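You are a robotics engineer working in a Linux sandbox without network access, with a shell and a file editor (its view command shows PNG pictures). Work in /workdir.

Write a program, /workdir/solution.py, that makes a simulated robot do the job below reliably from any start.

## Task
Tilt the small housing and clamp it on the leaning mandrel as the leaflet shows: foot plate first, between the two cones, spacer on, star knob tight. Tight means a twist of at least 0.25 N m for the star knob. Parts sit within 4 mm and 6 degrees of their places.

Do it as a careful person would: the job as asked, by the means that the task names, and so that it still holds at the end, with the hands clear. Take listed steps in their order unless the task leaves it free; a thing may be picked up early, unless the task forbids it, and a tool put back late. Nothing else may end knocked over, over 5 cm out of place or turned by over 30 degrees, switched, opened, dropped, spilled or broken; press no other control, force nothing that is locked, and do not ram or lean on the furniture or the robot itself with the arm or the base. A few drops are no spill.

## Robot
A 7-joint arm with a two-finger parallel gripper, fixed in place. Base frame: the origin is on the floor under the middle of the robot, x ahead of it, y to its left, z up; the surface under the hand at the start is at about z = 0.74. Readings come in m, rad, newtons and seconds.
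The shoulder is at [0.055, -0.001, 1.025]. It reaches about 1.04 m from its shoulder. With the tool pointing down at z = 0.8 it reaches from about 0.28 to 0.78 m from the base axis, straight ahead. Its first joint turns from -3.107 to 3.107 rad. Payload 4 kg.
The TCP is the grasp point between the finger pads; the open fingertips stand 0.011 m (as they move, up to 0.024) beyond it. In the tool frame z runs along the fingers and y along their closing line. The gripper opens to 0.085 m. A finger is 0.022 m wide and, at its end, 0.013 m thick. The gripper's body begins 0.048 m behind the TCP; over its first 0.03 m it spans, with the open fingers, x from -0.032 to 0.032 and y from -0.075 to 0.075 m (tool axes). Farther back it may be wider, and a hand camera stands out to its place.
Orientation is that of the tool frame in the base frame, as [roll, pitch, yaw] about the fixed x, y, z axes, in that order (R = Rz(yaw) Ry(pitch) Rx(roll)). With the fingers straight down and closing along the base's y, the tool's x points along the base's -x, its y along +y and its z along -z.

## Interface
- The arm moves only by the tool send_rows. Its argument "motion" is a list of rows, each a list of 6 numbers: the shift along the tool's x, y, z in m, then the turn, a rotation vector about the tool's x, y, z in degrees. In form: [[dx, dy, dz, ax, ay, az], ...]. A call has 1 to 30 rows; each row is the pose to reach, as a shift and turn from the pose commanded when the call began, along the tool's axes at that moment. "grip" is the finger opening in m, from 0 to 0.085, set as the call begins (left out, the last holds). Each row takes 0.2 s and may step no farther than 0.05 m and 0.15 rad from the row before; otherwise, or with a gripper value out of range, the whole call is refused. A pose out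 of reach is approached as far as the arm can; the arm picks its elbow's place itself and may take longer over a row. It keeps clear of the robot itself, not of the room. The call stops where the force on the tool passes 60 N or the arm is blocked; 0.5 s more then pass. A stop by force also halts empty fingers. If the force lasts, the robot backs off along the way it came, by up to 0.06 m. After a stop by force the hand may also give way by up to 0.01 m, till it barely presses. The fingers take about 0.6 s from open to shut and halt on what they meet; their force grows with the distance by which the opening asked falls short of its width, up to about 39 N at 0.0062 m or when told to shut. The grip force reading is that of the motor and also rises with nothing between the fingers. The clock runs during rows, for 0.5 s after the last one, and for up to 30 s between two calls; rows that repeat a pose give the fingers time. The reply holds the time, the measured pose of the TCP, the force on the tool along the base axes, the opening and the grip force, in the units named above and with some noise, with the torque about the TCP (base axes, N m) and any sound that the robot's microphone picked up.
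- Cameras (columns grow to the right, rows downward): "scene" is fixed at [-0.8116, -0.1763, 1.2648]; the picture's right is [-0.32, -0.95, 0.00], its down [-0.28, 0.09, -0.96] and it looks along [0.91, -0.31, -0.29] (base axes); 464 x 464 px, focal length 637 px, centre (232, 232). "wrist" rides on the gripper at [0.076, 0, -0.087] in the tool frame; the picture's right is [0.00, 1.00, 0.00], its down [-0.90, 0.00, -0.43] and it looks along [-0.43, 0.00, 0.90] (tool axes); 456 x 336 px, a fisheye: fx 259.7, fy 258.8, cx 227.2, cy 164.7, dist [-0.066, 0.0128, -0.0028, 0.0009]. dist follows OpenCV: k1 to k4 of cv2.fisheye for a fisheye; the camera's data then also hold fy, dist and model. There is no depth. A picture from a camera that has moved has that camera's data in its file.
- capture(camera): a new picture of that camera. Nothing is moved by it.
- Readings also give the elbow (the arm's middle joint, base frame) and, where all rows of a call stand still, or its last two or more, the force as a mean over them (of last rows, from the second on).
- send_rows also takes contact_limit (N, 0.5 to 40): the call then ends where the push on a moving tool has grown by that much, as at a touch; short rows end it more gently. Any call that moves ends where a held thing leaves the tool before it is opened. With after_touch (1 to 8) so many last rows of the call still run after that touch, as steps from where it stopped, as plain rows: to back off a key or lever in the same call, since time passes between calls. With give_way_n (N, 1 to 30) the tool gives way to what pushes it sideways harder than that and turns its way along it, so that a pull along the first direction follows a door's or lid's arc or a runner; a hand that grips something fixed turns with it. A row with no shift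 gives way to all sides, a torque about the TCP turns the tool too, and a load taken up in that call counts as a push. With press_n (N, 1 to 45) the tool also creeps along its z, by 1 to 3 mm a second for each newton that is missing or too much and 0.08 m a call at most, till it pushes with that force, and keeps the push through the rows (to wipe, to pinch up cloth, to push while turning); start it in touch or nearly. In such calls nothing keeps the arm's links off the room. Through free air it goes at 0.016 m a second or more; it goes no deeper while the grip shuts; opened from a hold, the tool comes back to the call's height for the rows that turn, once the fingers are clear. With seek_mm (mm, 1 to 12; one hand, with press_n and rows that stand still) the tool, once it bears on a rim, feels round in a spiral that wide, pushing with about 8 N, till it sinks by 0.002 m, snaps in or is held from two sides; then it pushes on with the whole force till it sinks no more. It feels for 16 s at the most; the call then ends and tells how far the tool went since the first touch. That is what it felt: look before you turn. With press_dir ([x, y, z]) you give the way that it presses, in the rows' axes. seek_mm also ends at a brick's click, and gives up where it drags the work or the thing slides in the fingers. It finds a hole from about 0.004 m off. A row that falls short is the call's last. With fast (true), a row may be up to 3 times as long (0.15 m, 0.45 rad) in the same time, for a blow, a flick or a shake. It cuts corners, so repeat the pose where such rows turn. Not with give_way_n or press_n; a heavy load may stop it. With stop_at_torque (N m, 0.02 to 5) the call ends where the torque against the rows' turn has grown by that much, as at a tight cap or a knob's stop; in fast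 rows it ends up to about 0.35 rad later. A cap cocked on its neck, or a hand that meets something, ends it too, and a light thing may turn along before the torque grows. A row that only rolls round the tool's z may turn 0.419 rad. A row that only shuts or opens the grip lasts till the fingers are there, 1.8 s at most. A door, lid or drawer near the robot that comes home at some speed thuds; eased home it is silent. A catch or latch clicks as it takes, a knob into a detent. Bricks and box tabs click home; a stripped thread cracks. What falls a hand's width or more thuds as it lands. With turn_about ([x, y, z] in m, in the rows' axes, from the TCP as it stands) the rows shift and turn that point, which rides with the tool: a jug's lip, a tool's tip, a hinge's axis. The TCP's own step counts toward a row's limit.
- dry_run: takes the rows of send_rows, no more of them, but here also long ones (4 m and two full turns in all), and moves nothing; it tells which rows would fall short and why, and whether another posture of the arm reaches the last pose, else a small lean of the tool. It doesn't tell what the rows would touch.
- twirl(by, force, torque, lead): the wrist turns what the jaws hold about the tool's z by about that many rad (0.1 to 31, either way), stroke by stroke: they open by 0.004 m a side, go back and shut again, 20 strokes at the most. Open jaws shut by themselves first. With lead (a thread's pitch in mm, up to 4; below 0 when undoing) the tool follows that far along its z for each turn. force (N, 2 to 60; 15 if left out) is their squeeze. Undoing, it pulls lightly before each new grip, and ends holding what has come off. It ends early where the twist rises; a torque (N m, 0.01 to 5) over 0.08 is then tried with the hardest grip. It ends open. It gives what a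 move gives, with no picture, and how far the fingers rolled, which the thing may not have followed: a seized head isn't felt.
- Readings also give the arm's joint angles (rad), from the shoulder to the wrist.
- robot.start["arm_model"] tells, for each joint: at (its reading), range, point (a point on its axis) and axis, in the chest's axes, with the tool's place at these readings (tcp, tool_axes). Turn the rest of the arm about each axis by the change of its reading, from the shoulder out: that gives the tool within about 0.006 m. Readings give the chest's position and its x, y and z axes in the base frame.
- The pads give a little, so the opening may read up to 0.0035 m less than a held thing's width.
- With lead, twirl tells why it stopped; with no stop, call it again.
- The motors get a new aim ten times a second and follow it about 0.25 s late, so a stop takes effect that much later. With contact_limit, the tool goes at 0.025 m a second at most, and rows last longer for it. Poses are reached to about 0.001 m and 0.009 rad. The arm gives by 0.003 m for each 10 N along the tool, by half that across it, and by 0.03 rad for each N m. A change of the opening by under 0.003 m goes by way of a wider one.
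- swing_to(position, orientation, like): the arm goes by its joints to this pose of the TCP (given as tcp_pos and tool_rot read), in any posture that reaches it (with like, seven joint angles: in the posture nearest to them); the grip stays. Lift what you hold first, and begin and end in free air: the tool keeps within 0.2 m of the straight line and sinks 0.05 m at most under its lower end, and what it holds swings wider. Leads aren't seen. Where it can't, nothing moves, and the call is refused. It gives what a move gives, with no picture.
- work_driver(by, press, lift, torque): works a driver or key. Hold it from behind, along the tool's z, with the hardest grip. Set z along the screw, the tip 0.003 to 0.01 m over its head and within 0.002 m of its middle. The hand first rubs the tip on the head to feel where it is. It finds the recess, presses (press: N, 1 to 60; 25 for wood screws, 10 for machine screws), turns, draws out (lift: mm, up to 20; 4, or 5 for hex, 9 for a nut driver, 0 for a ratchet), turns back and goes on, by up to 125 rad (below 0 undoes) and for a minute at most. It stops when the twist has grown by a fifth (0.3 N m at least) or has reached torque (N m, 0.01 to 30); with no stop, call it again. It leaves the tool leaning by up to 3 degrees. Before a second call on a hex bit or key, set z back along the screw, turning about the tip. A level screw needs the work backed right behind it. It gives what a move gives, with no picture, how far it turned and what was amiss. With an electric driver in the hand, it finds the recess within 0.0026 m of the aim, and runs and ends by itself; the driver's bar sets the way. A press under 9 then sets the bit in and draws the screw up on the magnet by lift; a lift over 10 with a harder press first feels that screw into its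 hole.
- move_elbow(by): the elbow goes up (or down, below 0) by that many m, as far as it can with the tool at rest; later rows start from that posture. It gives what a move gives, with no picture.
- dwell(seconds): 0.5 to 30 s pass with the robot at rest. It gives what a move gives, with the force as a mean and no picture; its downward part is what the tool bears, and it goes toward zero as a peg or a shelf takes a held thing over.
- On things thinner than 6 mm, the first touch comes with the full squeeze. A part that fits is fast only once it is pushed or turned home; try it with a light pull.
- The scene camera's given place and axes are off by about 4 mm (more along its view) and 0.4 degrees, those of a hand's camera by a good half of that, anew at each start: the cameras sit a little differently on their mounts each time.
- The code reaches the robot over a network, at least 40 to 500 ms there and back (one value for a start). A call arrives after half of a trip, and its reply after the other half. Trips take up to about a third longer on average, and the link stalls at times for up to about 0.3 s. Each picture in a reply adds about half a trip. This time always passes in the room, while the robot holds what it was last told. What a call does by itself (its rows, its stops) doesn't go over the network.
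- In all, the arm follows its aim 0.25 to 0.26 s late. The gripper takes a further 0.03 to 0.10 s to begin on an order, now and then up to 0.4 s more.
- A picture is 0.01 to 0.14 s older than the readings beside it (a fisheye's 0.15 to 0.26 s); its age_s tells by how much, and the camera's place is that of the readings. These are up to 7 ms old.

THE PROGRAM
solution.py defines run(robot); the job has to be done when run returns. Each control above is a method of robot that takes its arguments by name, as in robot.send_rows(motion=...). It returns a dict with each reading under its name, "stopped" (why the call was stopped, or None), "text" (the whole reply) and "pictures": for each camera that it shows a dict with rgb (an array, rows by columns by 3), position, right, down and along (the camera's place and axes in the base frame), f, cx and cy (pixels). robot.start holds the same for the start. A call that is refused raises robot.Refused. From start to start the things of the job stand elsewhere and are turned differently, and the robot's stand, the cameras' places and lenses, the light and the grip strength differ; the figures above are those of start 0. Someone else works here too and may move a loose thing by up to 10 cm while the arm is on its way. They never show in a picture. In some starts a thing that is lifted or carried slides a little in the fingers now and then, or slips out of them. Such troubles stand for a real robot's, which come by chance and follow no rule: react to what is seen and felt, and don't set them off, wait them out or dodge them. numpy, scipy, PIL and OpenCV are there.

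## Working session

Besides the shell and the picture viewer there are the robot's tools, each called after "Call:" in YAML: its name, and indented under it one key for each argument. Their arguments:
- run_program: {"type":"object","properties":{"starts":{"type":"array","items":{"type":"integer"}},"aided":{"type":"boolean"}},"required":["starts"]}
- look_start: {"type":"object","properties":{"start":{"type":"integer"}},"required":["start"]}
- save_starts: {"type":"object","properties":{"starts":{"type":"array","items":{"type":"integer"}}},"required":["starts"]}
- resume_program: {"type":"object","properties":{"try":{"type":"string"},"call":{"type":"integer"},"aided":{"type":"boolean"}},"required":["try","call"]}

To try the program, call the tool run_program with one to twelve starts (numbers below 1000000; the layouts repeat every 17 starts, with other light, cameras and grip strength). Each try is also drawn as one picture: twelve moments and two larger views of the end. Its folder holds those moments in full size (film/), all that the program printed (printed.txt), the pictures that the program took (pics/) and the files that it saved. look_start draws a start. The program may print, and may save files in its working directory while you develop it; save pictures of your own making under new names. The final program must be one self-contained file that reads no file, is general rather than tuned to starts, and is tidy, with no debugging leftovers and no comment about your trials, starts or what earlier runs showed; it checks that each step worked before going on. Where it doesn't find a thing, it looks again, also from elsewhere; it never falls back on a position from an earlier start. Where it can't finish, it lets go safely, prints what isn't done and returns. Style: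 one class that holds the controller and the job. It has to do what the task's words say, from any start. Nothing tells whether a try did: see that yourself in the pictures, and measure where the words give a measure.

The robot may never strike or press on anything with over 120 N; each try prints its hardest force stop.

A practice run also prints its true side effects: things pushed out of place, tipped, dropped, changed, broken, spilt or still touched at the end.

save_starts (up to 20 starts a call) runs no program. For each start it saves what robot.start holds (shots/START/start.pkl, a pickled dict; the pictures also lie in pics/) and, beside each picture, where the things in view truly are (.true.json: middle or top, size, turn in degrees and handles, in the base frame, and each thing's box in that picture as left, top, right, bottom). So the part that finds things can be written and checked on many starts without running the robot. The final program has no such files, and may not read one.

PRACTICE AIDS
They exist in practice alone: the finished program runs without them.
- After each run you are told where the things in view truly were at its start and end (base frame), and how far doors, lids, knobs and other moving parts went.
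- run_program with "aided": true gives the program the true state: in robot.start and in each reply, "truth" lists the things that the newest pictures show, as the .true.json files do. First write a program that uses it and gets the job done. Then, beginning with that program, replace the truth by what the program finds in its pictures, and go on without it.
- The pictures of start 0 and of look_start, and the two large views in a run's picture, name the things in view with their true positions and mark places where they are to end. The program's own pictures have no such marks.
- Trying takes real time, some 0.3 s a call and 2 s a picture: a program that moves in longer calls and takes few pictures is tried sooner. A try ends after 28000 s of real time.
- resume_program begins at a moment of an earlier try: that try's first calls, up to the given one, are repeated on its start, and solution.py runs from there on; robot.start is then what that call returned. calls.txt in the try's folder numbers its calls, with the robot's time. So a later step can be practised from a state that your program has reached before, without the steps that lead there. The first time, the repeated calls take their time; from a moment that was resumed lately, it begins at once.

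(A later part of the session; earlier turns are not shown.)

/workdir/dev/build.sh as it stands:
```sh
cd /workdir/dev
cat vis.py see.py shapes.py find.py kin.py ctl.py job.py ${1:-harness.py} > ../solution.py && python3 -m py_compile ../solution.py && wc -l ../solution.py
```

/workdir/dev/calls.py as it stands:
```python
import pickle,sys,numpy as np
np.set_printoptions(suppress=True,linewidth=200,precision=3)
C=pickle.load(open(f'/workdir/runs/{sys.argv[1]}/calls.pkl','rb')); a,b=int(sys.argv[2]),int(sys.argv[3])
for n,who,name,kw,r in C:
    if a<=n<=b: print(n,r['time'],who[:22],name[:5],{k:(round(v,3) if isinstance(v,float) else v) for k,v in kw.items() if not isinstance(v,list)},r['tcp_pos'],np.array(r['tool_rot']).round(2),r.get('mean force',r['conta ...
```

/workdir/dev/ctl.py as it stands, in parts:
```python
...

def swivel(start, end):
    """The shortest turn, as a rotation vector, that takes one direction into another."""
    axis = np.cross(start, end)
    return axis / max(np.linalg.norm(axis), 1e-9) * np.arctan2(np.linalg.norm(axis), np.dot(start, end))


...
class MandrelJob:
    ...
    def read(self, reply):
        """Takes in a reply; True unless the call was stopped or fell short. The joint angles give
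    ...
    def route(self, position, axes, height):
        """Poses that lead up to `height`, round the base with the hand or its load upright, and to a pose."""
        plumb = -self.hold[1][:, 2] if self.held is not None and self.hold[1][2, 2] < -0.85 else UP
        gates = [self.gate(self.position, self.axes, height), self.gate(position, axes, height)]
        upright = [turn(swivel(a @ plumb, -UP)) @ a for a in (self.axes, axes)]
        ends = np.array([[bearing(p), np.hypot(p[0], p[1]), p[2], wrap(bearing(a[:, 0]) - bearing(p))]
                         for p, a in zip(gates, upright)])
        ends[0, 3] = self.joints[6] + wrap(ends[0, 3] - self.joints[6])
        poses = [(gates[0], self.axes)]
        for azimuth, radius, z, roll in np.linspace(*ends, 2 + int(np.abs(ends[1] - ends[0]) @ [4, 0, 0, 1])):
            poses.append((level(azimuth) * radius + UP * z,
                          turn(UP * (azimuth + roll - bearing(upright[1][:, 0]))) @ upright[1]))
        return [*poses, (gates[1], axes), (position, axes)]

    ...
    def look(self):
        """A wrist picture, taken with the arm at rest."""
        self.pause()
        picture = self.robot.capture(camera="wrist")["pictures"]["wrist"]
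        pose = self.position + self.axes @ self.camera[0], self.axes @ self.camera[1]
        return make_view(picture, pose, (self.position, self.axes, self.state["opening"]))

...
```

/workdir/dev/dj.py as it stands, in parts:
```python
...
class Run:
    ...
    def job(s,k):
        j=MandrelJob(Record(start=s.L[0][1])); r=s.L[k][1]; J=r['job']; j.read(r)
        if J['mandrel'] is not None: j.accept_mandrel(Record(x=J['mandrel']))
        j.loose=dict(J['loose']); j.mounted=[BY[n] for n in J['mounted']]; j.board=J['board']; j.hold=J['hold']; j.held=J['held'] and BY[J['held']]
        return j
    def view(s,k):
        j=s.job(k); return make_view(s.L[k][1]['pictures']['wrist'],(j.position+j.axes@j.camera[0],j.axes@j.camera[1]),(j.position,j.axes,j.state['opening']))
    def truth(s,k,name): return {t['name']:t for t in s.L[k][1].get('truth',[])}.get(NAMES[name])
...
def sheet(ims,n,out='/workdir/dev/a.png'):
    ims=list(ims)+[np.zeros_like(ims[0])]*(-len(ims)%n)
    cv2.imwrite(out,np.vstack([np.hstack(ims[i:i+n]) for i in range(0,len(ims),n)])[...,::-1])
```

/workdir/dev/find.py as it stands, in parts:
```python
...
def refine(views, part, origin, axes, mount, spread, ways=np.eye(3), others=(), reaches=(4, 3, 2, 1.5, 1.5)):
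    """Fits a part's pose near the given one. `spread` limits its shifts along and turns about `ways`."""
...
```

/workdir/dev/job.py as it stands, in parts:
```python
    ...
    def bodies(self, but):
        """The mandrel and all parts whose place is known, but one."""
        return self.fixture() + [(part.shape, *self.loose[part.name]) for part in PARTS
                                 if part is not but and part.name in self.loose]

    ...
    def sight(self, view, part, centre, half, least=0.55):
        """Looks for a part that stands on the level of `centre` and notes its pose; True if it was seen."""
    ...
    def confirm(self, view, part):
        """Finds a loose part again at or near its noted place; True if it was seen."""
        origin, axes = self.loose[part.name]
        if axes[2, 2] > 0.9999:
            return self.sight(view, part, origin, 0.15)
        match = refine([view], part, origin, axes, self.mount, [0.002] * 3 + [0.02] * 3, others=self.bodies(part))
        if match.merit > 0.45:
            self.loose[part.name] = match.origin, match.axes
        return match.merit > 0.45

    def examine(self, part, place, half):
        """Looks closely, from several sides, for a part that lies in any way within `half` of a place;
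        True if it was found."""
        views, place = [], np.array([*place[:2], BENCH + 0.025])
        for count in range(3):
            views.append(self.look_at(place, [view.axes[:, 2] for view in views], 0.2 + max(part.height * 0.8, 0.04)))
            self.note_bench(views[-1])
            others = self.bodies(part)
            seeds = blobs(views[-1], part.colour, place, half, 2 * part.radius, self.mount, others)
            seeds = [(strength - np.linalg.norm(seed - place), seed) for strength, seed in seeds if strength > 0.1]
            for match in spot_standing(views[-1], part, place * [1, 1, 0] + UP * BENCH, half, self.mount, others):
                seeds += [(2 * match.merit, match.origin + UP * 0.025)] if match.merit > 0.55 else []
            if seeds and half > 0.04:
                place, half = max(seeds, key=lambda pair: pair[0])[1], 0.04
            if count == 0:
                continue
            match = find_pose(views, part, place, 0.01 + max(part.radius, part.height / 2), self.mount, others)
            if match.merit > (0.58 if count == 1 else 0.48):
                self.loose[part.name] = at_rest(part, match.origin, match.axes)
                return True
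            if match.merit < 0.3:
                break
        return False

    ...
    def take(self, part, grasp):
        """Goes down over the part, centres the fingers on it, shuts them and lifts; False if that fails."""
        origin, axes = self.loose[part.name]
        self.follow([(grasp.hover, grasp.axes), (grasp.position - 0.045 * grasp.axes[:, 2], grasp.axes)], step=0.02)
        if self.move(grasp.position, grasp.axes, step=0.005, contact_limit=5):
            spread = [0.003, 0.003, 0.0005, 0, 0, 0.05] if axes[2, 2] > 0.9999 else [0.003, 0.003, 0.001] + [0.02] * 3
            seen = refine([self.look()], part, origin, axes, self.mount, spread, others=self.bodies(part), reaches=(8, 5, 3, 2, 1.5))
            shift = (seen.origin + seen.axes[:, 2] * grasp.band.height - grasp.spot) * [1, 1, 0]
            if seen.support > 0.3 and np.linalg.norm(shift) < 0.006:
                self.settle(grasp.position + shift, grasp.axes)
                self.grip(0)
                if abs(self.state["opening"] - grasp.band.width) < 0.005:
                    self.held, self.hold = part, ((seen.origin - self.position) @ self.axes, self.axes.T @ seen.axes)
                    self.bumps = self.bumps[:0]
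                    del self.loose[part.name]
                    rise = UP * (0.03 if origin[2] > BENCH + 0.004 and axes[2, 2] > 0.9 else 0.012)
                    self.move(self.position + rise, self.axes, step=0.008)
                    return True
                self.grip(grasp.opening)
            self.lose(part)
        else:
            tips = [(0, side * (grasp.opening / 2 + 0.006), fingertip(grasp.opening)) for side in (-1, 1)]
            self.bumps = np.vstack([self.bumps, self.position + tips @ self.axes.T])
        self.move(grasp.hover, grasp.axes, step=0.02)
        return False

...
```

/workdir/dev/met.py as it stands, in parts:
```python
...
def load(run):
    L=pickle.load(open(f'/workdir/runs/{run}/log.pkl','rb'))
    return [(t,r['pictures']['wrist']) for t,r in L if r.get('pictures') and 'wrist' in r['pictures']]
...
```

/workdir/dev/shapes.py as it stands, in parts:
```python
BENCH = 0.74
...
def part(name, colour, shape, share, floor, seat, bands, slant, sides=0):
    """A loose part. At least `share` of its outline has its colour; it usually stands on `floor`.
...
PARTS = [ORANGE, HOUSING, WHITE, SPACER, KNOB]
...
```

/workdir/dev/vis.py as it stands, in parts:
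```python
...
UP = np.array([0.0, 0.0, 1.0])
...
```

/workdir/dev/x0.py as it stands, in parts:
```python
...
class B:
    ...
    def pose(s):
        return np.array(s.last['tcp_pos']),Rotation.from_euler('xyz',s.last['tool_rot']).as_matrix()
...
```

View /workdir/dev/a.png

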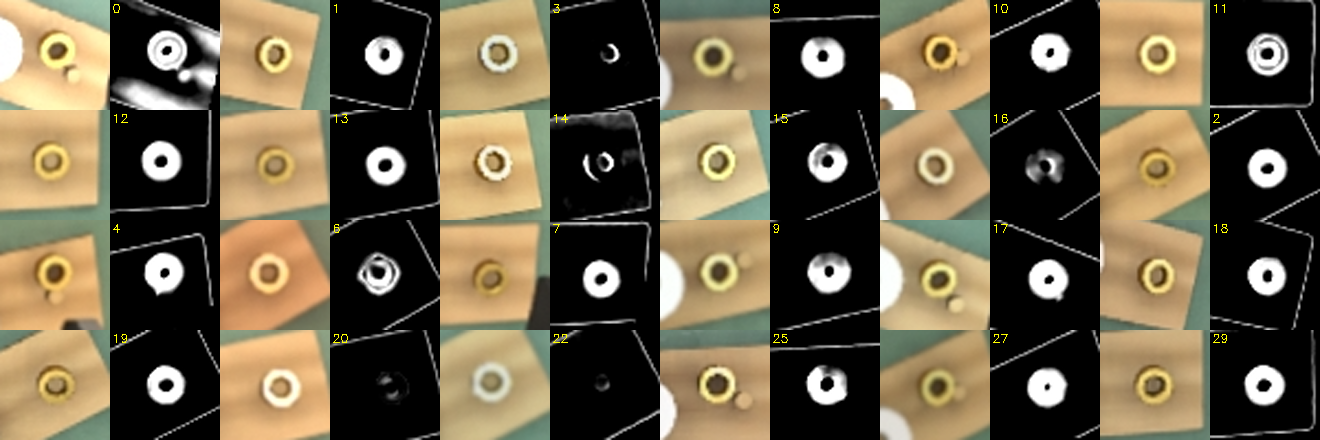

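```bash
cd /workdir/dev; python3 - <<'E'
s=open('job.py').read()
a=s.index("        origin, axes = self.loose[part.name]\n        if axes[2, 2] > 0.9999:"); b=s.index("    def examine(")
s=s[:a]+'''        origin, axes = self.loose[part.name]
        if plumb(axes) and self.sight(view, part, origin, 0.15):
            return True
        match = self.refit(view, part, (5, 3, 2, 1.5, 1.5))
        seen = match.merit > 0.45 or match.support > 0.6
        if seen:
            self.loose[part.name] = match.origin, match.axes
        return seen

    def refit(self, view, part, reaches):
        """Fits a loose part anew, close to its noted pose."""
        origin, axes = self.loose[part.name]
        spread = [0.003, 0.003, 0.0005, 0, 0, 0.05] if plumb(axes) else [0.003, 0.003, 0.001, 0.02, 0.02, 0.02]
        return refine([view], part, origin, axes, self.mount, spread, others=self.bodies(part), reaches=reaches)

'''+s[b:]
s=s.replace('''            spread = [0.003, 0.003, 0.0005, 0, 0, 0.05] if axes[2, 2] > 0.9999 else [0.003, 0.003, 0.001] + [0.02] * 3
            seen = refine([self.look()], part, origin, axes, self.mount, spread, others=self.bodies(part), reaches=(8, 5, 3, 2, 1.5))
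''','''            seen = self.refit(self.look(), part, (8, 5, 3, 2, 1.5))
''')
open('job.py','w').write(s)
s=open('ctl.py').read()
s=s.replace('''def swivel(start''','''def plumb(axes):
    return axes[2, 2] > 0.9999


def swivel(start''')
s=s.replace("        plumb = -self.hold","        down = -self.hold").replace("swivel(a @ plumb, -UP)","swivel(a @ down, -UP)")
open('ctl.py','w').write(s)
E
cd ../runs; for s in 17 18 19 20 25 29; do echo == $s; grep -e 'test drop' -e examine -e setdown -e 'out of' -e False -e 'left the' -e ' set ' 019_start$s/full.txt | cut -c1-130; done
```

```text
== 17
30 test drop orange cone 5/21 h 141
Trouble: the orange cone slipped out of the fingers.
44 t83  examine orange cone True tilt 0 err [-1.9 -0.5  0. ] ([0.209, -0.496, 0.776], 0)
92 test drop housing 10/28 h 128
Trouble: the housing slipped out of the fingers.
105 t206  examine housing True tilt 95 err [-1.2 -0.5 -2.2] ([0.375, -0.539, 0.77], 95)
117 t234  setdown [ 380.4 -462.   802.9] slant 84 lean 69
124 t250  set [-1.9  1.2 -0.6  1.5 -0.7  1.1  2.4]
135 t278  examine housing True tilt 0 err [-2.1 -0.4  0. ] ([0.385, -0.464, 0.795], 0)
== 18
32 test drop orange cone 12/23 h 216
Trouble: the orange cone slipped out of the fingers.
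45 t84  examine orange cone True tilt 0 err [-0.1 -0.2  0. ] ([0.421, 0.393, 0.767], 0)
95 test drop housing 4/20 h 112
Trouble: the housing slipped out of the fingers.
109 t199  examine housing True tilt 0 err [-0.4 -0.2  0. ] ([0.361, 0.372, 0.795], 0)
== 19
31 test drop orange cone 8/29 h 131
Trouble: the orange cone slipped out of the fingers.
45 t76  examine orange cone True tilt 12 err [0.6 1.  1.8] ([0.351, 0.294, 0.772], 12)
85 t151  take False 0.0667 0.1 
96 t173  examine housing True tilt 0 err [0.4 1.  0. ] ([0.246, 0.645, 0.795], 0)
111 test drop housing 10/42 h 236
Trouble: the housing slipped out of the fingers.
130 t244  examine housing True tilt 95 err [-0.2  1.7  1.7] ([0.351, 0.631, 0.77], 95)
146 t278  setdown [178.5 591.5 805.8] slant 90 lean 69
154 t294  set [ 2.4  1.3  0.7  1.4  0.6  1.  -2.2]
166 t321  examine housing True tilt 0 err [-0.9  0.4  0. ] ([0.168, 0.588, 0.795], 0)
== 20
32 test drop orange cone 9/33 h 148
Trouble: the orange cone slipped out of the fingers.
45 t72  examine orange cone True tilt 0 err [-1.2 -0.9  0. ] ([0.509, 0.252, 0.776], 0)
95 test drop housing 17/32 h 235
Trouble: the housing slipped out of the fingers.
107 t175  examine housing True tilt 95 err [-1.7 -1.9  0.5] ([0.374, 0.174, 0.769], 96)
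119 t201  setdown [381.  258.2 812.3] slant -83 lean -69
    # 120 207.5 carry/dropping/set_down row 29: the held thing left the tool; t F3 {}
Trouble: the housing slipped out of the fingers.
134 t235  examine housing True tilt 95 err [-1.5  0.1 -0. ] ([0.429, 0.21, 0.77], 95)
149 t269  setdown [402.3 235.  797.4] slant 61 lean 61
156 t282  set [ 2.1  1.2  1.1  2.   0.   0.7 -1.9]
166 t302  examine housing True tilt 0 err [-0.7 -1.6  0. ] ([0.412, 0.231, 0.795], 0)
    # 215 391.2 take/fetch row 4: the held thing left the tool; th F1 {}
Trouble: the white cone slipped out of the fingers.
227 t413  examine white cone True tilt 0 err [-1.2 -1.2  0. ] ([0.593, 0.162, 0.766], 0)
== 25
30 test drop orange cone 19/34 h 203
Trouble: the orange cone slipped out of the fingers.
43 t91  examine orange cone True tilt 0 err [-0.2 -0.3  0. ] ([0.423, 0.331, 0.776], 0)
    # 96 195.6 dropping/put_on row 7: the held thing left the tool; th F4 {}
Trouble: the housing slipped out of the fingers.
108 t222  examine housing True tilt 0 err [-0.5 -1.2  0. ] ([0.17, 0.674, 0.795], 0)
    # 125 261.9 carry/dropping/put_on row 20: the held thing left the tool; t F3 {'heard': 'thud'}
Trouble: the housing slipped out of the fingers.
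137 t285  examine housing True tilt 0 err [ 1.1 -1.8  0. ] ([0.204, 0.564, 0.795], 0)
== 29
33 test drop orange cone 6/34 h 146
Trouble: the orange cone slipped out of the fingers.
46 t90  examine orange cone True tilt 0 err [0.3 1.5 0. ] ([0.41, 0.324, 0.776], 0)
93 test drop housing 33/46 h 190
Trouble: the housing slipped out of the fingers.
105 t216  examine housing True tilt 0 err [-0.3  0.7  0. ] ([0.348, 0.293, 0.804], 0)
133 t281  push 9.0 False 17.7 F [-1.1 -0.7 -0.2] q [-0.1 -1.3  0.8]
173 t355  push 97.0 False 104.6 F [-0.  -0.7 -0.9] q [-0.8 -0.8  2. ]
    # 192 392.7 carry/dropping/put_on row 17: the held thing left the tool; t F1 {'heard': 'thud'}
Trouble: the spacer slipped out of the fingers.
204 t422  examine spacer True tilt 0 err [-0.5  0.6  0. ] ([0.384, 0.306, 0.757], 0)
    # 250 517.3 carry/dropping/put_on row 8: the held thing left the tool; th F2 {}
Trouble: the star knob slipped out of the fingers.
262 t541  examine star knob True tilt 0 err [-0.9  1.1  0. ] ([0.557, 0.314, 0.754], 0)
    # 279 577.4 carry/dropping/put_on row 8: the held thing left the tool; th F2 {}
Trouble: the star knob slipped out of the fingers.
291 t602  examine star knob True tilt 179 err [ 0.9  1.  -0.3] ([0.54, 0.379, 0.754], 180)
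304 t630  setdown [529.6 349.  773.8] slant 145 lean 69
312 t652  set [-0.3  1.4 -0.8  1.1 -0.4  1.2  2.1]
322 t675  examine star knob True tilt 91 err [-0.4 -0.1 -1. ] ([0.523, 0.366, 0.763], 90)
339 t709  setdown [529.9 342.7 765.4] slant 60 lean 60
    # 341 715.6 pause/measure_hold/set_d row 1: the held thing left the tool; th F0 {}
Trouble: the star knob slipped out of the fingers.
353 t743  examine star knob True tilt 0 err [-0.1  2.   0. ] ([0.529, 0.345, 0.754], 0)
```

```bash
cd /workdir/dev; sh build.sh
```

```text
1539 ../solution.py
```

Call:
run_program:
  starts: [22,27,37,38,39,40,41,42,43,44,45,46]
  aided: true

```text
start 22: the program ran to its end; ended at 608 s after 205 calls; force stops 0; side effects: none; picture: runs/020_start22/film.png
truly, at the start (base frame, m): orange cone middle [0.436, 0.29, 0.776], turned -38.0 degrees; small housing middle [0.277, 0.461, 0.795], turned 74.0 degrees; white cone middle [0.5, 0.239, 0.766], turned -38.0 degrees; brass spacer middle [0.569, 0.185, 0.757], turned -38.0 degrees; star knob middle [0.668, 0.221, 0.754], turned -44.0 degrees
truly, at the end (base frame, m): orange cone middle [0.444, 0.489, 0.862], turned 57.0 degrees; small housing middle [0.452, 0.461, 0.886], turned 17.0 degrees; white cone middle [0.461, 0.424, 0.918], turned 28.0 degrees; brass spacer middle [0.466, 0.406, 0.935], turned 27.0 degrees; star knob middle [0.47, 0.39, 0.949], turned 4.0 degrees; peg board middle [0.502, 0.238, 0.757], turned -38.0 degrees; leaflet middle [0.744, 0.561, 0.873], turned -53.0 degrees
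Done: the housing is clamped on the mandrel and the star knob is tight.
cpu 13

start 27: the program ran to its end; ended at 541 s after 191 calls; force stops 0; side effects: none; picture: runs/020_start27/film.png
truly, at the start (base frame, m): orange cone middle [0.424, -0.168, 0.776], turned -82.0 degrees; small housing middle [0.529, 0.397, 0.795], turned -150.0 degrees; white cone middle [0.436, -0.249, 0.766], turned -82.0 degrees; brass spacer middle [0.46, -0.316, 0.757], turned 16.0 degrees; star knob middle [0.669, -0.226, 0.754], turned 6.0 degrees; peg board middle [0.436, -0.252, 0.757], turned -82.0 degrees
truly, at the end (base frame, m): small housing middle [0.495, 0.106, 0.886], turned 150.0 degrees; white cone middle [0.476, 0.073, 0.918], turned 2.0 degrees; brass spacer middle [0.466, 0.057, 0.935], turned -176.0 degrees; star knob middle [0.458, 0.043, 0.949], turned 153.0 degrees; leaflet middle [0.733, 0.08, 0.873], turned -98.0 degrees; peg board middle [0.436, -0.253, 0.757], turned -82.0 degrees
Done: the housing is clamped on the mandrel and the star knob is tight.
cpu 12

start 37: the program ran to its end; ended at 356 s after 179 calls; force stops 0; side effects: pm press on the floor; picture: runs/020_start37/film.png
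truly, at the start (base frame, m): orange cone middle [0.551, 0.233, 0.776], turned -60.0 degrees; small housing middle [0.371, 0.354, 0.795], turned -41.0 degrees; white cone middle [0.592, 0.162, 0.766], turned -60.0 degrees; brass spacer middle [0.637, 0.086, 0.757], turned -60.0 degrees; star knob middle [0.751, 0.23, 0.754], turned 107.0 degrees
truly, at the end (base frame, m): orange cone middle [0.444, 0.418, 0.862], turned 48.0 degrees; small housing middle [0.452, 0.39, 0.886], turned -75.0 degrees; brass spacer middle [0.637, 0.087, 0.757], turned -60.0 degrees; star knob middle [0.751, 0.23, 0.754], turned 107.0 degrees
Trouble: the white cone slipped out of the fingers.
Stopped: the white cone was not found. Not mounted: white cone, spacer, star knob
cpu 31

start 38: the program ran to its end; ended at 489 s after 193 calls; force stops 0; side effects: none; picture: runs/020_start38/film.png
truly, at the start (base frame, m): orange cone middle [0.409, 0.201, 0.776], turned -53.0 degrees; small housing middle [0.133, 0.533, 0.795], turned -15.0 degrees; white cone middle [0.458, 0.136, 0.766], turned -53.0 degrees; brass spacer middle [0.529, 0.079, 0.757], turned -106.0 degrees; star knob middle [0.579, 0.328, 0.754], turned 10.0 degrees
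truly, at the end (base frame, m): orange cone middle [0.338, 0.454, 0.862], turned 62.0 degrees; small housing middle [0.345, 0.425, 0.886], turned -76.0 degrees; white cone middle [0.355, 0.389, 0.918], turned 30.0 degrees; brass spacer middle [0.36, 0.37, 0.935], turned -18.0 degrees; star knob middle [0.364, 0.354, 0.949], turned 41.0 degrees; leaflet middle [0.66, 0.519, 0.873], turned -50.0 degrees; peg board middle [0.46, 0.133, 0.757], turned -53.0 degrees
Done: the housing is clamped on the mandrel and the star knob is tight.
cpu 11

start 39: the program ran to its end; ended at 1048 s after 461 calls; force stops 0; side effects: none; picture: runs/020_start39/film.png
truly, at the start (base frame, m): orange cone middle [0.436, 0.29, 0.776], turned -38.0 degrees; small housing middle [0.277, 0.461, 0.795], turned 74.0 degrees; white cone middle [0.5, 0.239, 0.766], turned -38.0 degrees; brass spacer middle [0.569, 0.185, 0.757], turned -38.0 degrees; star knob middle [0.668, 0.221, 0.754], turned -44.0 degrees; peg board middle [0.503, 0.238, 0.757], turned -38.0 degrees
truly, at the end (base frame, m): orange cone middle [0.444, 0.489, 0.862], turned 59.0 degrees; small housing middle [0.451, 0.461, 0.886], turned -72.0 degrees; white cone middle [0.461, 0.424, 0.918], turned 166.0 degrees; brass spacer middle [0.466, 0.405, 0.934], turned 9.0 degrees; star knob middle [0.47, 0.39, 0.949], turned 13.0 degrees; peg board middle [0.503, 0.234, 0.757], turned -37.0 degrees; leaflet middle [0.744, 0.561, 0.873], turned -53.0 degrees
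Trouble: the housing slipped out of the fingers.
Trouble: the housing slipped out of the fingers.
Trouble: the white cone slipped out of the fingers.
Trouble: the white cone slipped out of the fingers.
Trouble: the white cone slipped out of the fingers.
Trouble: the white cone slipped out of the fingers.
Done: the housing is clamped on the mandrel and the star knob is tight.
cpu 91

start 40: the program ran to its end; ended at 510 s after 189 calls; force stops 0; side effects: none; picture: runs/020_start40/film.png
truly, at the start (base frame, m): orange cone middle [0.405, 0.296, 0.776], turned -32.0 degrees; small housing middle [0.199, 0.49, 0.795], turned 110.0 degrees; white cone middle [0.474, 0.253, 0.766], turned -32.0 degrees; brass spacer middle [0.549, 0.207, 0.757], turned -32.0 degrees; star knob middle [0.601, 0.366, 0.754], turned 12.0 degrees
truly, at the end (base frame, m): orange cone middle [0.409, 0.524, 0.862], turned 46.0 degrees; small housing middle [0.416, 0.496, 0.886], turned 14.0 degrees; white cone middle [0.426, 0.459, 0.918], turned 34.0 degrees; brass spacer middle [0.431, 0.441, 0.934], turned 25.0 degrees; star knob middle [0.435, 0.425, 0.949], turned 37.0 degrees; peg board middle [0.477, 0.252, 0.757], turned -32.0 degrees
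Done: the housing is clamped on the mandrel and the star knob is tight.
cpu 11

start 41: the program ran to its end; ended at 507 s after 199 calls; force stops 0; side effects: none; picture: runs/020_start41/film.png
truly, at the start (base frame, m): orange cone middle [0.327, 0.323, 0.776], turned -51.0 degrees; small housing middle [0.142, 0.618, 0.795], turned -15.0 degrees; white cone middle [0.379, 0.26, 0.766], turned -51.0 degrees; brass spacer middle [0.434, 0.192, 0.757], turned -51.0 degrees; star knob middle [0.487, 0.304, 0.754], turned -100.0 degrees; peg board middle [0.38, 0.257, 0.757], turned -51.0 degrees
truly, at the end (base frame, m): orange cone middle [0.302, 0.56, 0.862], turned -27.0 degrees; small housing middle [0.31, 0.531, 0.886], turned -76.0 degrees; white cone middle [0.32, 0.495, 0.918], turned 23.0 degrees; brass spacer middle [0.324, 0.476, 0.935], turned 22.0 degrees; star knob middle [0.329, 0.46, 0.949], turned -52.0 degrees; leaflet middle [0.537, 0.685, 0.873], turned -53.0 degrees; peg board middle [0.381, 0.257, 0.757], turned -51.0 degrees
Done: the housing is clamped on the mandrel and the star knob is tight.
cpu 11

start 42: the program ran to its end; ended at 513 s after 202 calls; force stops 0; side effects: none; picture: runs/020_start42/film.png
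truly, at the start (base frame, m): orange cone middle [0.439, 0.299, 0.776], turned -60.0 degrees; small housing middle [0.169, 0.675, 0.795], turned 19.0 degrees; white cone middle [0.48, 0.228, 0.766], turned -60.0 degrees; brass spacer middle [0.527, 0.18, 0.757], turned 71.0 degrees; star knob middle [0.688, 0.316, 0.754], turned -76.0 degrees; peg board middle [0.482, 0.225, 0.757], turned -60.0 degrees
truly, at the end (base frame, m): orange cone middle [0.373, 0.489, 0.862], turned 46.0 degrees; small housing middle [0.381, 0.46, 0.886], turned -78.0 degrees; white cone middle [0.39, 0.424, 0.918], turned 36.0 degrees; brass spacer middle [0.395, 0.405, 0.934], turned 79.0 degrees; star knob middle [0.4, 0.39, 0.949], turned -13.0 degrees; peg board middle [0.482, 0.225, 0.757], turned -60.0 degrees
Done: the housing is clamped on the mandrel and the star knob is tight.
cpu 12

start 43: the program ran to its end; ended at 495 s after 190 calls; force stops 0; side effects: none; picture: runs/020_start43/film.png
truly, at the start (base frame, m): orange cone middle [0.475, 0.261, 0.776], turned -50.0 degrees; small housing middle [0.246, 0.398, 0.795], turned 12.0 degrees; white cone middle [0.527, 0.198, 0.766], turned -50.0 degrees; brass spacer middle [0.564, 0.147, 0.757], turned -21.0 degrees; star knob middle [0.585, 0.385, 0.754], turned -49.0 degrees; peg board middle [0.529, 0.195, 0.757], turned -50.0 degrees
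truly, at the end (base frame, m): orange cone middle [0.373, 0.489, 0.862], turned 38.0 degrees; small housing middle [0.381, 0.461, 0.886], turned -77.0 degrees; white cone middle [0.39, 0.424, 0.918], turned 55.0 degrees; brass spacer middle [0.395, 0.405, 0.934], turned 136.0 degrees; star knob middle [0.4, 0.39, 0.949], turned 17.0 degrees; leaflet middle [0.662, 0.544, 0.873], turned -41.0 degrees; peg board middle [0.529, 0.196, 0.757], turned -51.0 degrees
Done: the housing is clamped on the mandrel and the star knob is tight.
cpu 11

start 44: the program ran to its end; ended at 608 s after 233 calls; force stops 0; side effects: none; picture: runs/020_start44/film.png
truly, at the start (base frame, m): orange cone middle [0.424, -0.168, 0.776], turned -82.0 degrees; small housing middle [0.529, 0.397, 0.795], turned -150.0 degrees; white cone middle [0.436, -0.249, 0.766], turned -82.0 degrees; brass spacer middle [0.46, -0.316, 0.757], turned 16.0 degrees; star knob middle [0.669, -0.226, 0.754], turned 6.0 degrees; leaflet middle [0.733, 0.08, 0.873], turned -98.0 degrees
truly, at the end (base frame, m): small housing middle [0.495, 0.106, 0.886], turned 150.0 degrees; white cone middle [0.476, 0.073, 0.918], turned 2.0 degrees; brass spacer middle [0.466, 0.057, 0.935], turned -177.0 degrees; star knob middle [0.458, 0.043, 0.949], turned 151.0 degrees; leaflet middle [0.733, 0.08, 0.873], turned -98.0 degrees; peg board middle [0.435, -0.253, 0.757], turned -82.0 degrees
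Trouble: the housing slipped out of the fingers.
Trouble: the white cone slipped out of the fingers.
Done: the housing is clamped on the mandrel and the star knob is tight.
cpu 29

start 45: the program ran to its end; ended at 532 s after 213 calls; force stops 0; side effects: none; picture: runs/020_start45/film.png
truly, at the start (base frame, m): orange cone middle [0.559, -0.121, 0.776], turned -107.0 degrees; small housing middle [0.524, 0.11, 0.795], turned -130.0 degrees; white cone middle [0.535, -0.2, 0.766], turned -107.0 degrees; brass spacer middle [0.51, -0.284, 0.757], turned -107.0 degrees; star knob middle [0.705, -0.289, 0.754], turned -73.0 degrees
truly, at the end (base frame, m): orange cone middle [0.66, 0.082, 0.862], turned -72.0 degrees; small housing middle [0.645, 0.056, 0.886], turned 150.0 degrees; white cone middle [0.626, 0.023, 0.918], turned -30.0 degrees; brass spacer middle [0.616, 0.007, 0.935], turned -21.0 degrees; star knob middle [0.608, -0.007, 0.949], turned -38.0 degrees; leaflet middle [0.915, -0.075, 0.873], turned -105.0 degrees; peg board middle [0.534, -0.203, 0.757], turned -107.0 degrees
Done: the housing is clamped on the mandrel and the star knob is tight.
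cpu 27

start 46: the program ran to its end; ended at 630 s after 244 calls; force stops 0; side effects: none; picture: runs/020_start46/film.png
truly, at the start (base frame, m): orange cone middle [0.37, 0.33, 0.776], turned -56.0 degrees; small housing middle [0.284, 0.397, 0.795], turned -42.0 degrees; white cone middle [0.417, 0.262, 0.766], turned -56.0 degrees; brass spacer middle [0.466, 0.19, 0.757], turned -56.0 degrees; star knob middle [0.555, 0.309, 0.754], turned -23.0 degrees; peg board middle [0.418, 0.26, 0.757], turned -56.0 degrees
truly, at the end (base frame, m): orange cone middle [0.302, 0.489, 0.862], turned 57.0 degrees; small housing middle [0.31, 0.461, 0.886], turned -75.0 degrees; white cone middle [0.32, 0.424, 0.918], turned 18.0 degrees; brass spacer middle [0.325, 0.405, 0.935], turned 23.0 degrees; star knob middle [0.329, 0.389, 0.949], turned 15.0 degrees; peg board middle [0.419, 0.259, 0.757], turned -56.0 degrees; leaflet middle [0.594, 0.603, 0.873], turned -25.0 degrees
Done: the housing is clamped on the mandrel and the star knob is tight.
cpu 26
```

```bash
cd /workdir/runs; grep -v -e push 020_start37/full.txt | cut -c1-150 | sed -n '13,40p'; for s in 39 44 45 46; do echo == $s; grep -e examine -e setdown -e 'out of' -e False -e 'left the' -e ' set ' -e None -e seek 020_start$s/full.txt | cut -c1-130; done; python3 ../dev/calls.py 020_start37 82 90 | cut -c1-200
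```

```text
81 t153  take True 0.05 39.5 [-41.5  -0.2 102. ]
84 t159  hold [-41.3   0.4 102.8] moved [-0.1  0.2  0.6] [-0.1  0.2 -0.4] err [-1.   1.2 -0.8]
96 t185 SEAT housing 12.6 merit 0.83 skew 8 true [ 0.5 -2.2 11.3] tilt 50
112 t217 SEAT housing 12.6 merit 0.84 skew -0 true [ 0.5 -2.2 11.3] tilt 50
112 t217  plan white cone [590.3 161.1 776. ] tilt 0 band 28 slant -0 lean -0 cost 0.00
117 t228  plan white cone [590.6 160.7 775.7] tilt 0 band 28 slant -0 lean -0 cost -0.15
124 t238  take True 0.0539 39.1 [ 0.5  0.5 36.5]
    # 125 241.6 carry/put_on row 15: the held thing left the tool; t F2 {'heard': 'thud, thud'}
Trouble: the white cone slipped out of the fingers.
137 t262  examine white cone False False ([0.562, 0.194, 0.02], 55)
169 t332  examine white cone False False ([0.562, 0.194, 0.02], 55)
Stopped: the white cone was not found. Not mounted: white cone, spacer, star knob
cpu 31
== 39
60 t103  take False 0.0663 0.2 
    # 81 131.9 carry/put_on row 7: the held thing left the tool; th F4 {}
Trouble: the housing slipped out of the fingers.
93 t155  examine housing True tilt 96 err [-0.8 -1.4 -0. ] ([0.317, 0.518, 0.77], 95)
108 t194  setdown [222.1 559.8 796.5] slant 65 lean 65
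116 t211  set [ 2.4  1.3  0.9  1.4  0.2  0.9 -2. ]
127 t234  examine housing True tilt 0 err [-0.2 -0.3  0. ] ([0.231, 0.561, 0.795], 0)
    # 141 269.2 carry/put_on row 8: the held thing left the tool; th F3 {}
Trouble: the housing slipped out of the fingers.
152 t290  examine housing True tilt 95 err [-0.  -0.2 -0.7] ([0.147, 0.528, 0.77], 95)
167 t326  setdown [178.2 554.2 798.4] slant -54 lean -54
174 t340  set [ 0.2  1.3 -1.2  1.7  0.4  0.6 -1.8]
185 t363  examine housing True tilt 0 err [0.7 0.  0. ] ([0.173, 0.56, 0.795], 0)
    # 237 471.6 take/fetch row 4: the held thing left the tool; th F0 {}
Trouble: the white cone slipped out of the fingers.
249 t492  examine white cone True tilt 0 err [-2.1 -0.8  0. ] ([0.501, 0.238, 0.766], 0)
    # 263 517.7 take/fetch row 4: the held thing left the tool; th F0 {}
Trouble: the white cone slipped out of the fingers.
275 t538  examine white cone True tilt 0 err [-1.4 -1.   0. ] ([0.5, 0.238, 0.766], 0)
    # 288 565.8 carry/put_on row 19: the held thing left the tool; t F2 {'heard': 'thud'}
Trouble: the white cone slipped out of the fingers.
299 t588  examine white cone True tilt 0 err [-2.2 -0.1  0. ] ([0.488, 0.326, 0.757], 0)
    # 312 614.3 carry/put_on row 8: the held thing left the tool; th F2 {}
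Trouble: the white cone slipped out of the fingers.
324 t637  examine white cone True tilt 0 err [-2.4  0.5  0. ] ([0.495, 0.322, 0.757], 0)
    # 426 822.4 seek/start_thread/put_on row 3: it sank and bears again, or is h F2 {'the tool went since ': [-0.0002, 0.0002, -0.
427 t824  seek 158.7
== 44
    # 63 113.5 carry/put_on row 8: the held thing left the tool; th F4 {}
Trouble: the housing slipped out of the fingers.
75 t138  examine housing True tilt 0 err [ 0.5 -0.5  0. ] ([0.524, 0.396, 0.795], 0)
    # 117 225.7 take/fetch row 4: the held thing left the tool; th F1 {}
Trouble: the white cone slipped out of the fingers.
129 t246  examine white cone True tilt 0 err [-0.4  0.1  0. ] ([0.436, -0.25, 0.766], 0)
== 45
61 t97  take False 0.0667 0.1 
72 t115  examine housing True tilt 0 err [ 0.  -1.4  0. ] ([0.539, 0.186, 0.795], 0)
== 46
75 t137  take False 0.0669 0.0 
86 t162  examine housing True tilt 0 err [-0.1  1.1  0. ] ([0.207, 0.438, 0.795], 0)
    # 213 409.3 seek/start_thread/put_on row 3: it sank and bears again, or is h F1 {'the tool went since ': [-0.0007, 0.0005, -0.
214 t411  seek 156.2
82 157.9 carry/put_on send_ {} [0.4958, 0.2105, 1.0405] [-2.23 -0.27 -0.08] [-0.4, 0.4, -1.0] [-0.07, -0.03, 0.01] 0.049 37.7  
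83 159.2 pause/measure_hold/lin send_ {} [0.4957, 0.2106, 1.0407] [-2.23 -0.27 -0.08] [-0.06, -0.07, -2.01] [-0.1, -0.04, 0.02] 0.049 37.2  
85 161.1 line_up/slide_on/put_o send_ {} [0.489, 0.2327, 1.0235] [-2.22 -0.26 -0.07] [0.5, 0.0, -1.4] [-0.09, -0.01, 0.02] 0.049 37.5  
86 162.2 settle/line_up/slide_o send_ {} [0.4887, 0.2325, 1.0243] [-2.22 -0.26 -0.06] [0.8, -0.2, -1.9] [-0.05, 0.02, -0.01] 0.049 36.7  
87 165.1 push/slide_on send_ {'contact_limit': 6} [0.4816, 0.256, 1.0024] [-2.22 -0.27 -0.07] [0.3, -0.7, -1.9] [-0.03, -0.03, 0.02] 0.049 36.9  
88 170.9 push/seat send_ {'contact_limit': 10} [0.4585, 0.348, 0.9223] [-2.22 -0.27 -0.07] [-2.3, -2.9, 3.0] [-0.02, 0.1, 0.1] 0.049 37.1  
89 171.8 orbit/seat/slide_on/pu send_ {} [0.4586, 0.3483, 0.9227] [-2.23 -0.25 -0.09] [-2.3, -2.7, 0.6] [0.0, 0.06, 0.14] 0.049 37.2  
90 173.3 grip/let_go/seat/slide send_ {'grip': 0.072} [0.4585, 0.3483, 0.9227] [-2.23 -0.25 -0.09] [-0.2, -0.25, -0.38] [0.0, 0.0, -0.03] 0.0717 0.0  
```

View /workdir/runs/020_start37/film.png

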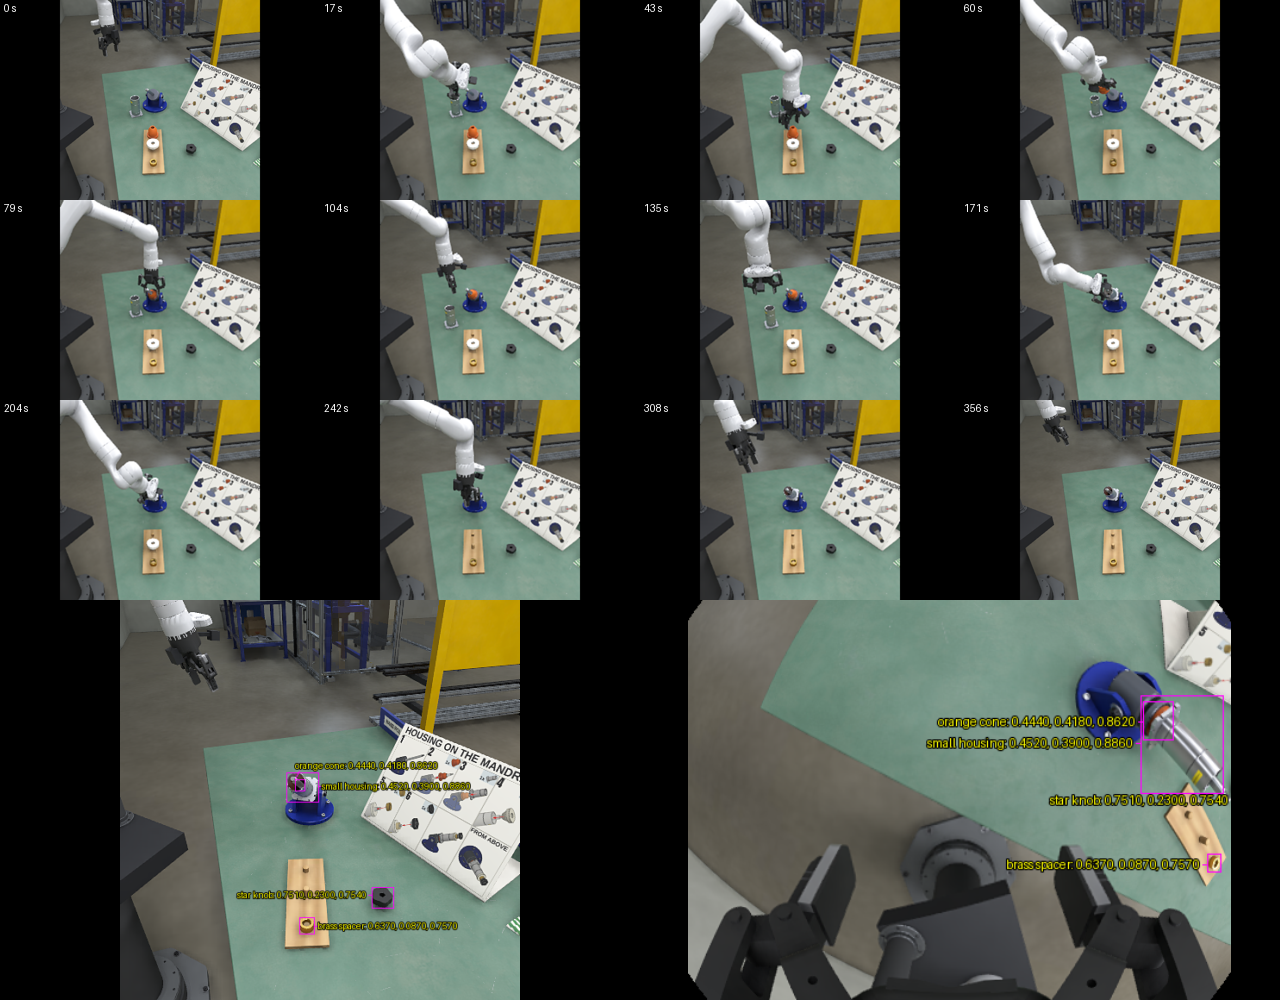

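```bash
cd /workdir/dev; cat > slips.py <<'E'
from dj import *
import glob
rows=[]
for d in sorted(glob.glob('/workdir/runs/'+sys.argv[1])):
    if not os.path.exists(d+'/calls.pkl'): continue
    C=pickle.load(open(d+'/calls.pkl','rb')); S=[c for c in C if 'left the tool' in (c[4]['stopped'] or '')]
    if not S: continue
    R=Run(os.path.basename(d))
    for n,who,_,_,r in S:
        k=[k for k in range(1,len(R.L)) if R.L[k][1]['job']['n']>n][0]; j=R.job(k); p=PARTS[len(j.mounted)]
        T=[R.truth(q,p.name) for q in range(k,min(k+4,len(R.L)))]; T=[t for t in T if t]
        A=Rotation.from_euler('xyz',r['tool_rot']).as_matrix(); at=np.array(r['tcp_pos'])+A@j.hold[0]
        t=T[0] if T else dict(centre=[0,0,0],tilt=-1)
        rows.append((at[2]-BENCH,'%-12s %-7s %-9s h %3.0f tilt %2.0f -> d %3.0f z %3.0f tilt %3d'%(R.name,p.name[:7],who[:9],(at[2]-BENCH)*1e3,np.degrees(np.arccos((A@j.hold[1])[2,2])),np.linalg.norm((t['centre']-at)[:2])*1e3,(t['centre'][2]-BENCH)*1e3,t['tilt'])))
for _,l in sorted(rows): print(l)
E
python3 slips.py '0[12][0789]_*'
```

```text
019_start29  star kn pause/mea h  35 tilt  0 -> d   6 z  14 tilt   0
020_start39  white c take/fetc h  37 tilt  0 -> d   1 z  26 tilt   0
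020_start44  white c take/fetc h  38 tilt  0 -> d   3 z  26 tilt   0
020_start39  white c take/fetc h  38 tilt  0 -> d   2 z  26 tilt   0
018_start7   spacer  take/fetc h  40 tilt  0 -> d   2 z  17 tilt   0
019_start20  white c take/fetc h  41 tilt  0 -> d   1 z  26 tilt   0
018_start14  white c carry/set h  42 tilt  0 -> d   1 z  26 tilt   0
017_start0   star kn carry/set h  46 tilt 43 -> d  29 z  23 tilt  90
018_start12  spacer  carry/set h  51 tilt  0 -> d   1 z  17 tilt   0
018_start14  orange  carry/put h  55 tilt  0 -> d   4 z  36 tilt   0
019_start20  housing carry/dro h  58 tilt 32 -> d  87 z  30 tilt  95
018_start4   orange  carry/put h  83 tilt  0 -> d  14 z  36 tilt   0
019_start29  star kn carry/dro h  88 tilt  1 -> d  58 z  14 tilt   0
019_start29  star kn carry/dro h  89 tilt  1 -> d  61 z  14 tilt 180
017_start0   star kn carry/put h 122 tilt  1 -> d  88 z  18 tilt  48
019_start25  housing dropping/ h 124 tilt  1 -> d  33 z  55 tilt   0
018_start7   spacer  carry/put h 125 tilt  0 -> d  61 z  24 tilt  90
020_start39  housing carry/put h 138 tilt  1 -> d  78 z  30 tilt  95
018_start14  orange  carry/put h 139 tilt  0 -> d  12 z  27 tilt   0
017_start0   star kn carry/put h 142 tilt  0 -> d  81 z  14 tilt 180
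020_start39  white c carry/put h 143 tilt  0 -> d  15 z  17 tilt   0
018_start7   white c carry/put h 145 tilt  0 -> d 113 z  17 tilt 180
020_start44  housing carry/put h 160 tilt  0 -> d   9 z  55 tilt   0
020_start39  housing carry/put h 165 tilt  1 -> d  90 z  30 tilt  95
020_start37  white c carry/put h 166 tilt  0 -> d  56 z -720 tilt  55
018_start11  white c carry/put h 190 tilt  0 -> d  81 z  20 tilt  55
018_start4   spacer  carry/put h 206 tilt  0 -> d  91 z   8 tilt   0
018_start14  orange  carry/put h 217 tilt  2 -> d  26 z  27 tilt   0
020_start39  white c carry/put h 219 tilt 14 -> d  17 z  17 tilt   0
019_start29  spacer  carry/dro h 220 tilt  3 -> d  60 z  17 tilt   0
017_start0   star kn carry/put h 221 tilt 21 -> d 218 z  18 tilt  44
019_start22  housing dropping/ h 231 tilt  0 -> d 177 z  30 tilt  95
019_start25  housing carry/dro h 234 tilt  0 -> d  94 z  55 tilt   0
019_start22  housing carry/dro h 265 tilt 72 -> d 239 z  30 tilt  95
```

```bash
cd /workdir/dev; python3 - <<'E'
from dj import *
R=Run('019_start22'); ims=[]
for k in (26,55,56,68):
    v=R.view(k); ims.append(cv2.resize(np.clip(v.image,0,255).astype(np.uint8),None,fx=1.7,fy=1.7,interpolation=cv2.INTER_CUBIC))
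sheet(ims,2)
E
ls /workdir/pics | head; ls /workdir/runs/020_start37
```

```text
calls.pkl
calls.txt
film
film.png
full.txt
log.pkl
pics
printed.txt
solution.py
```

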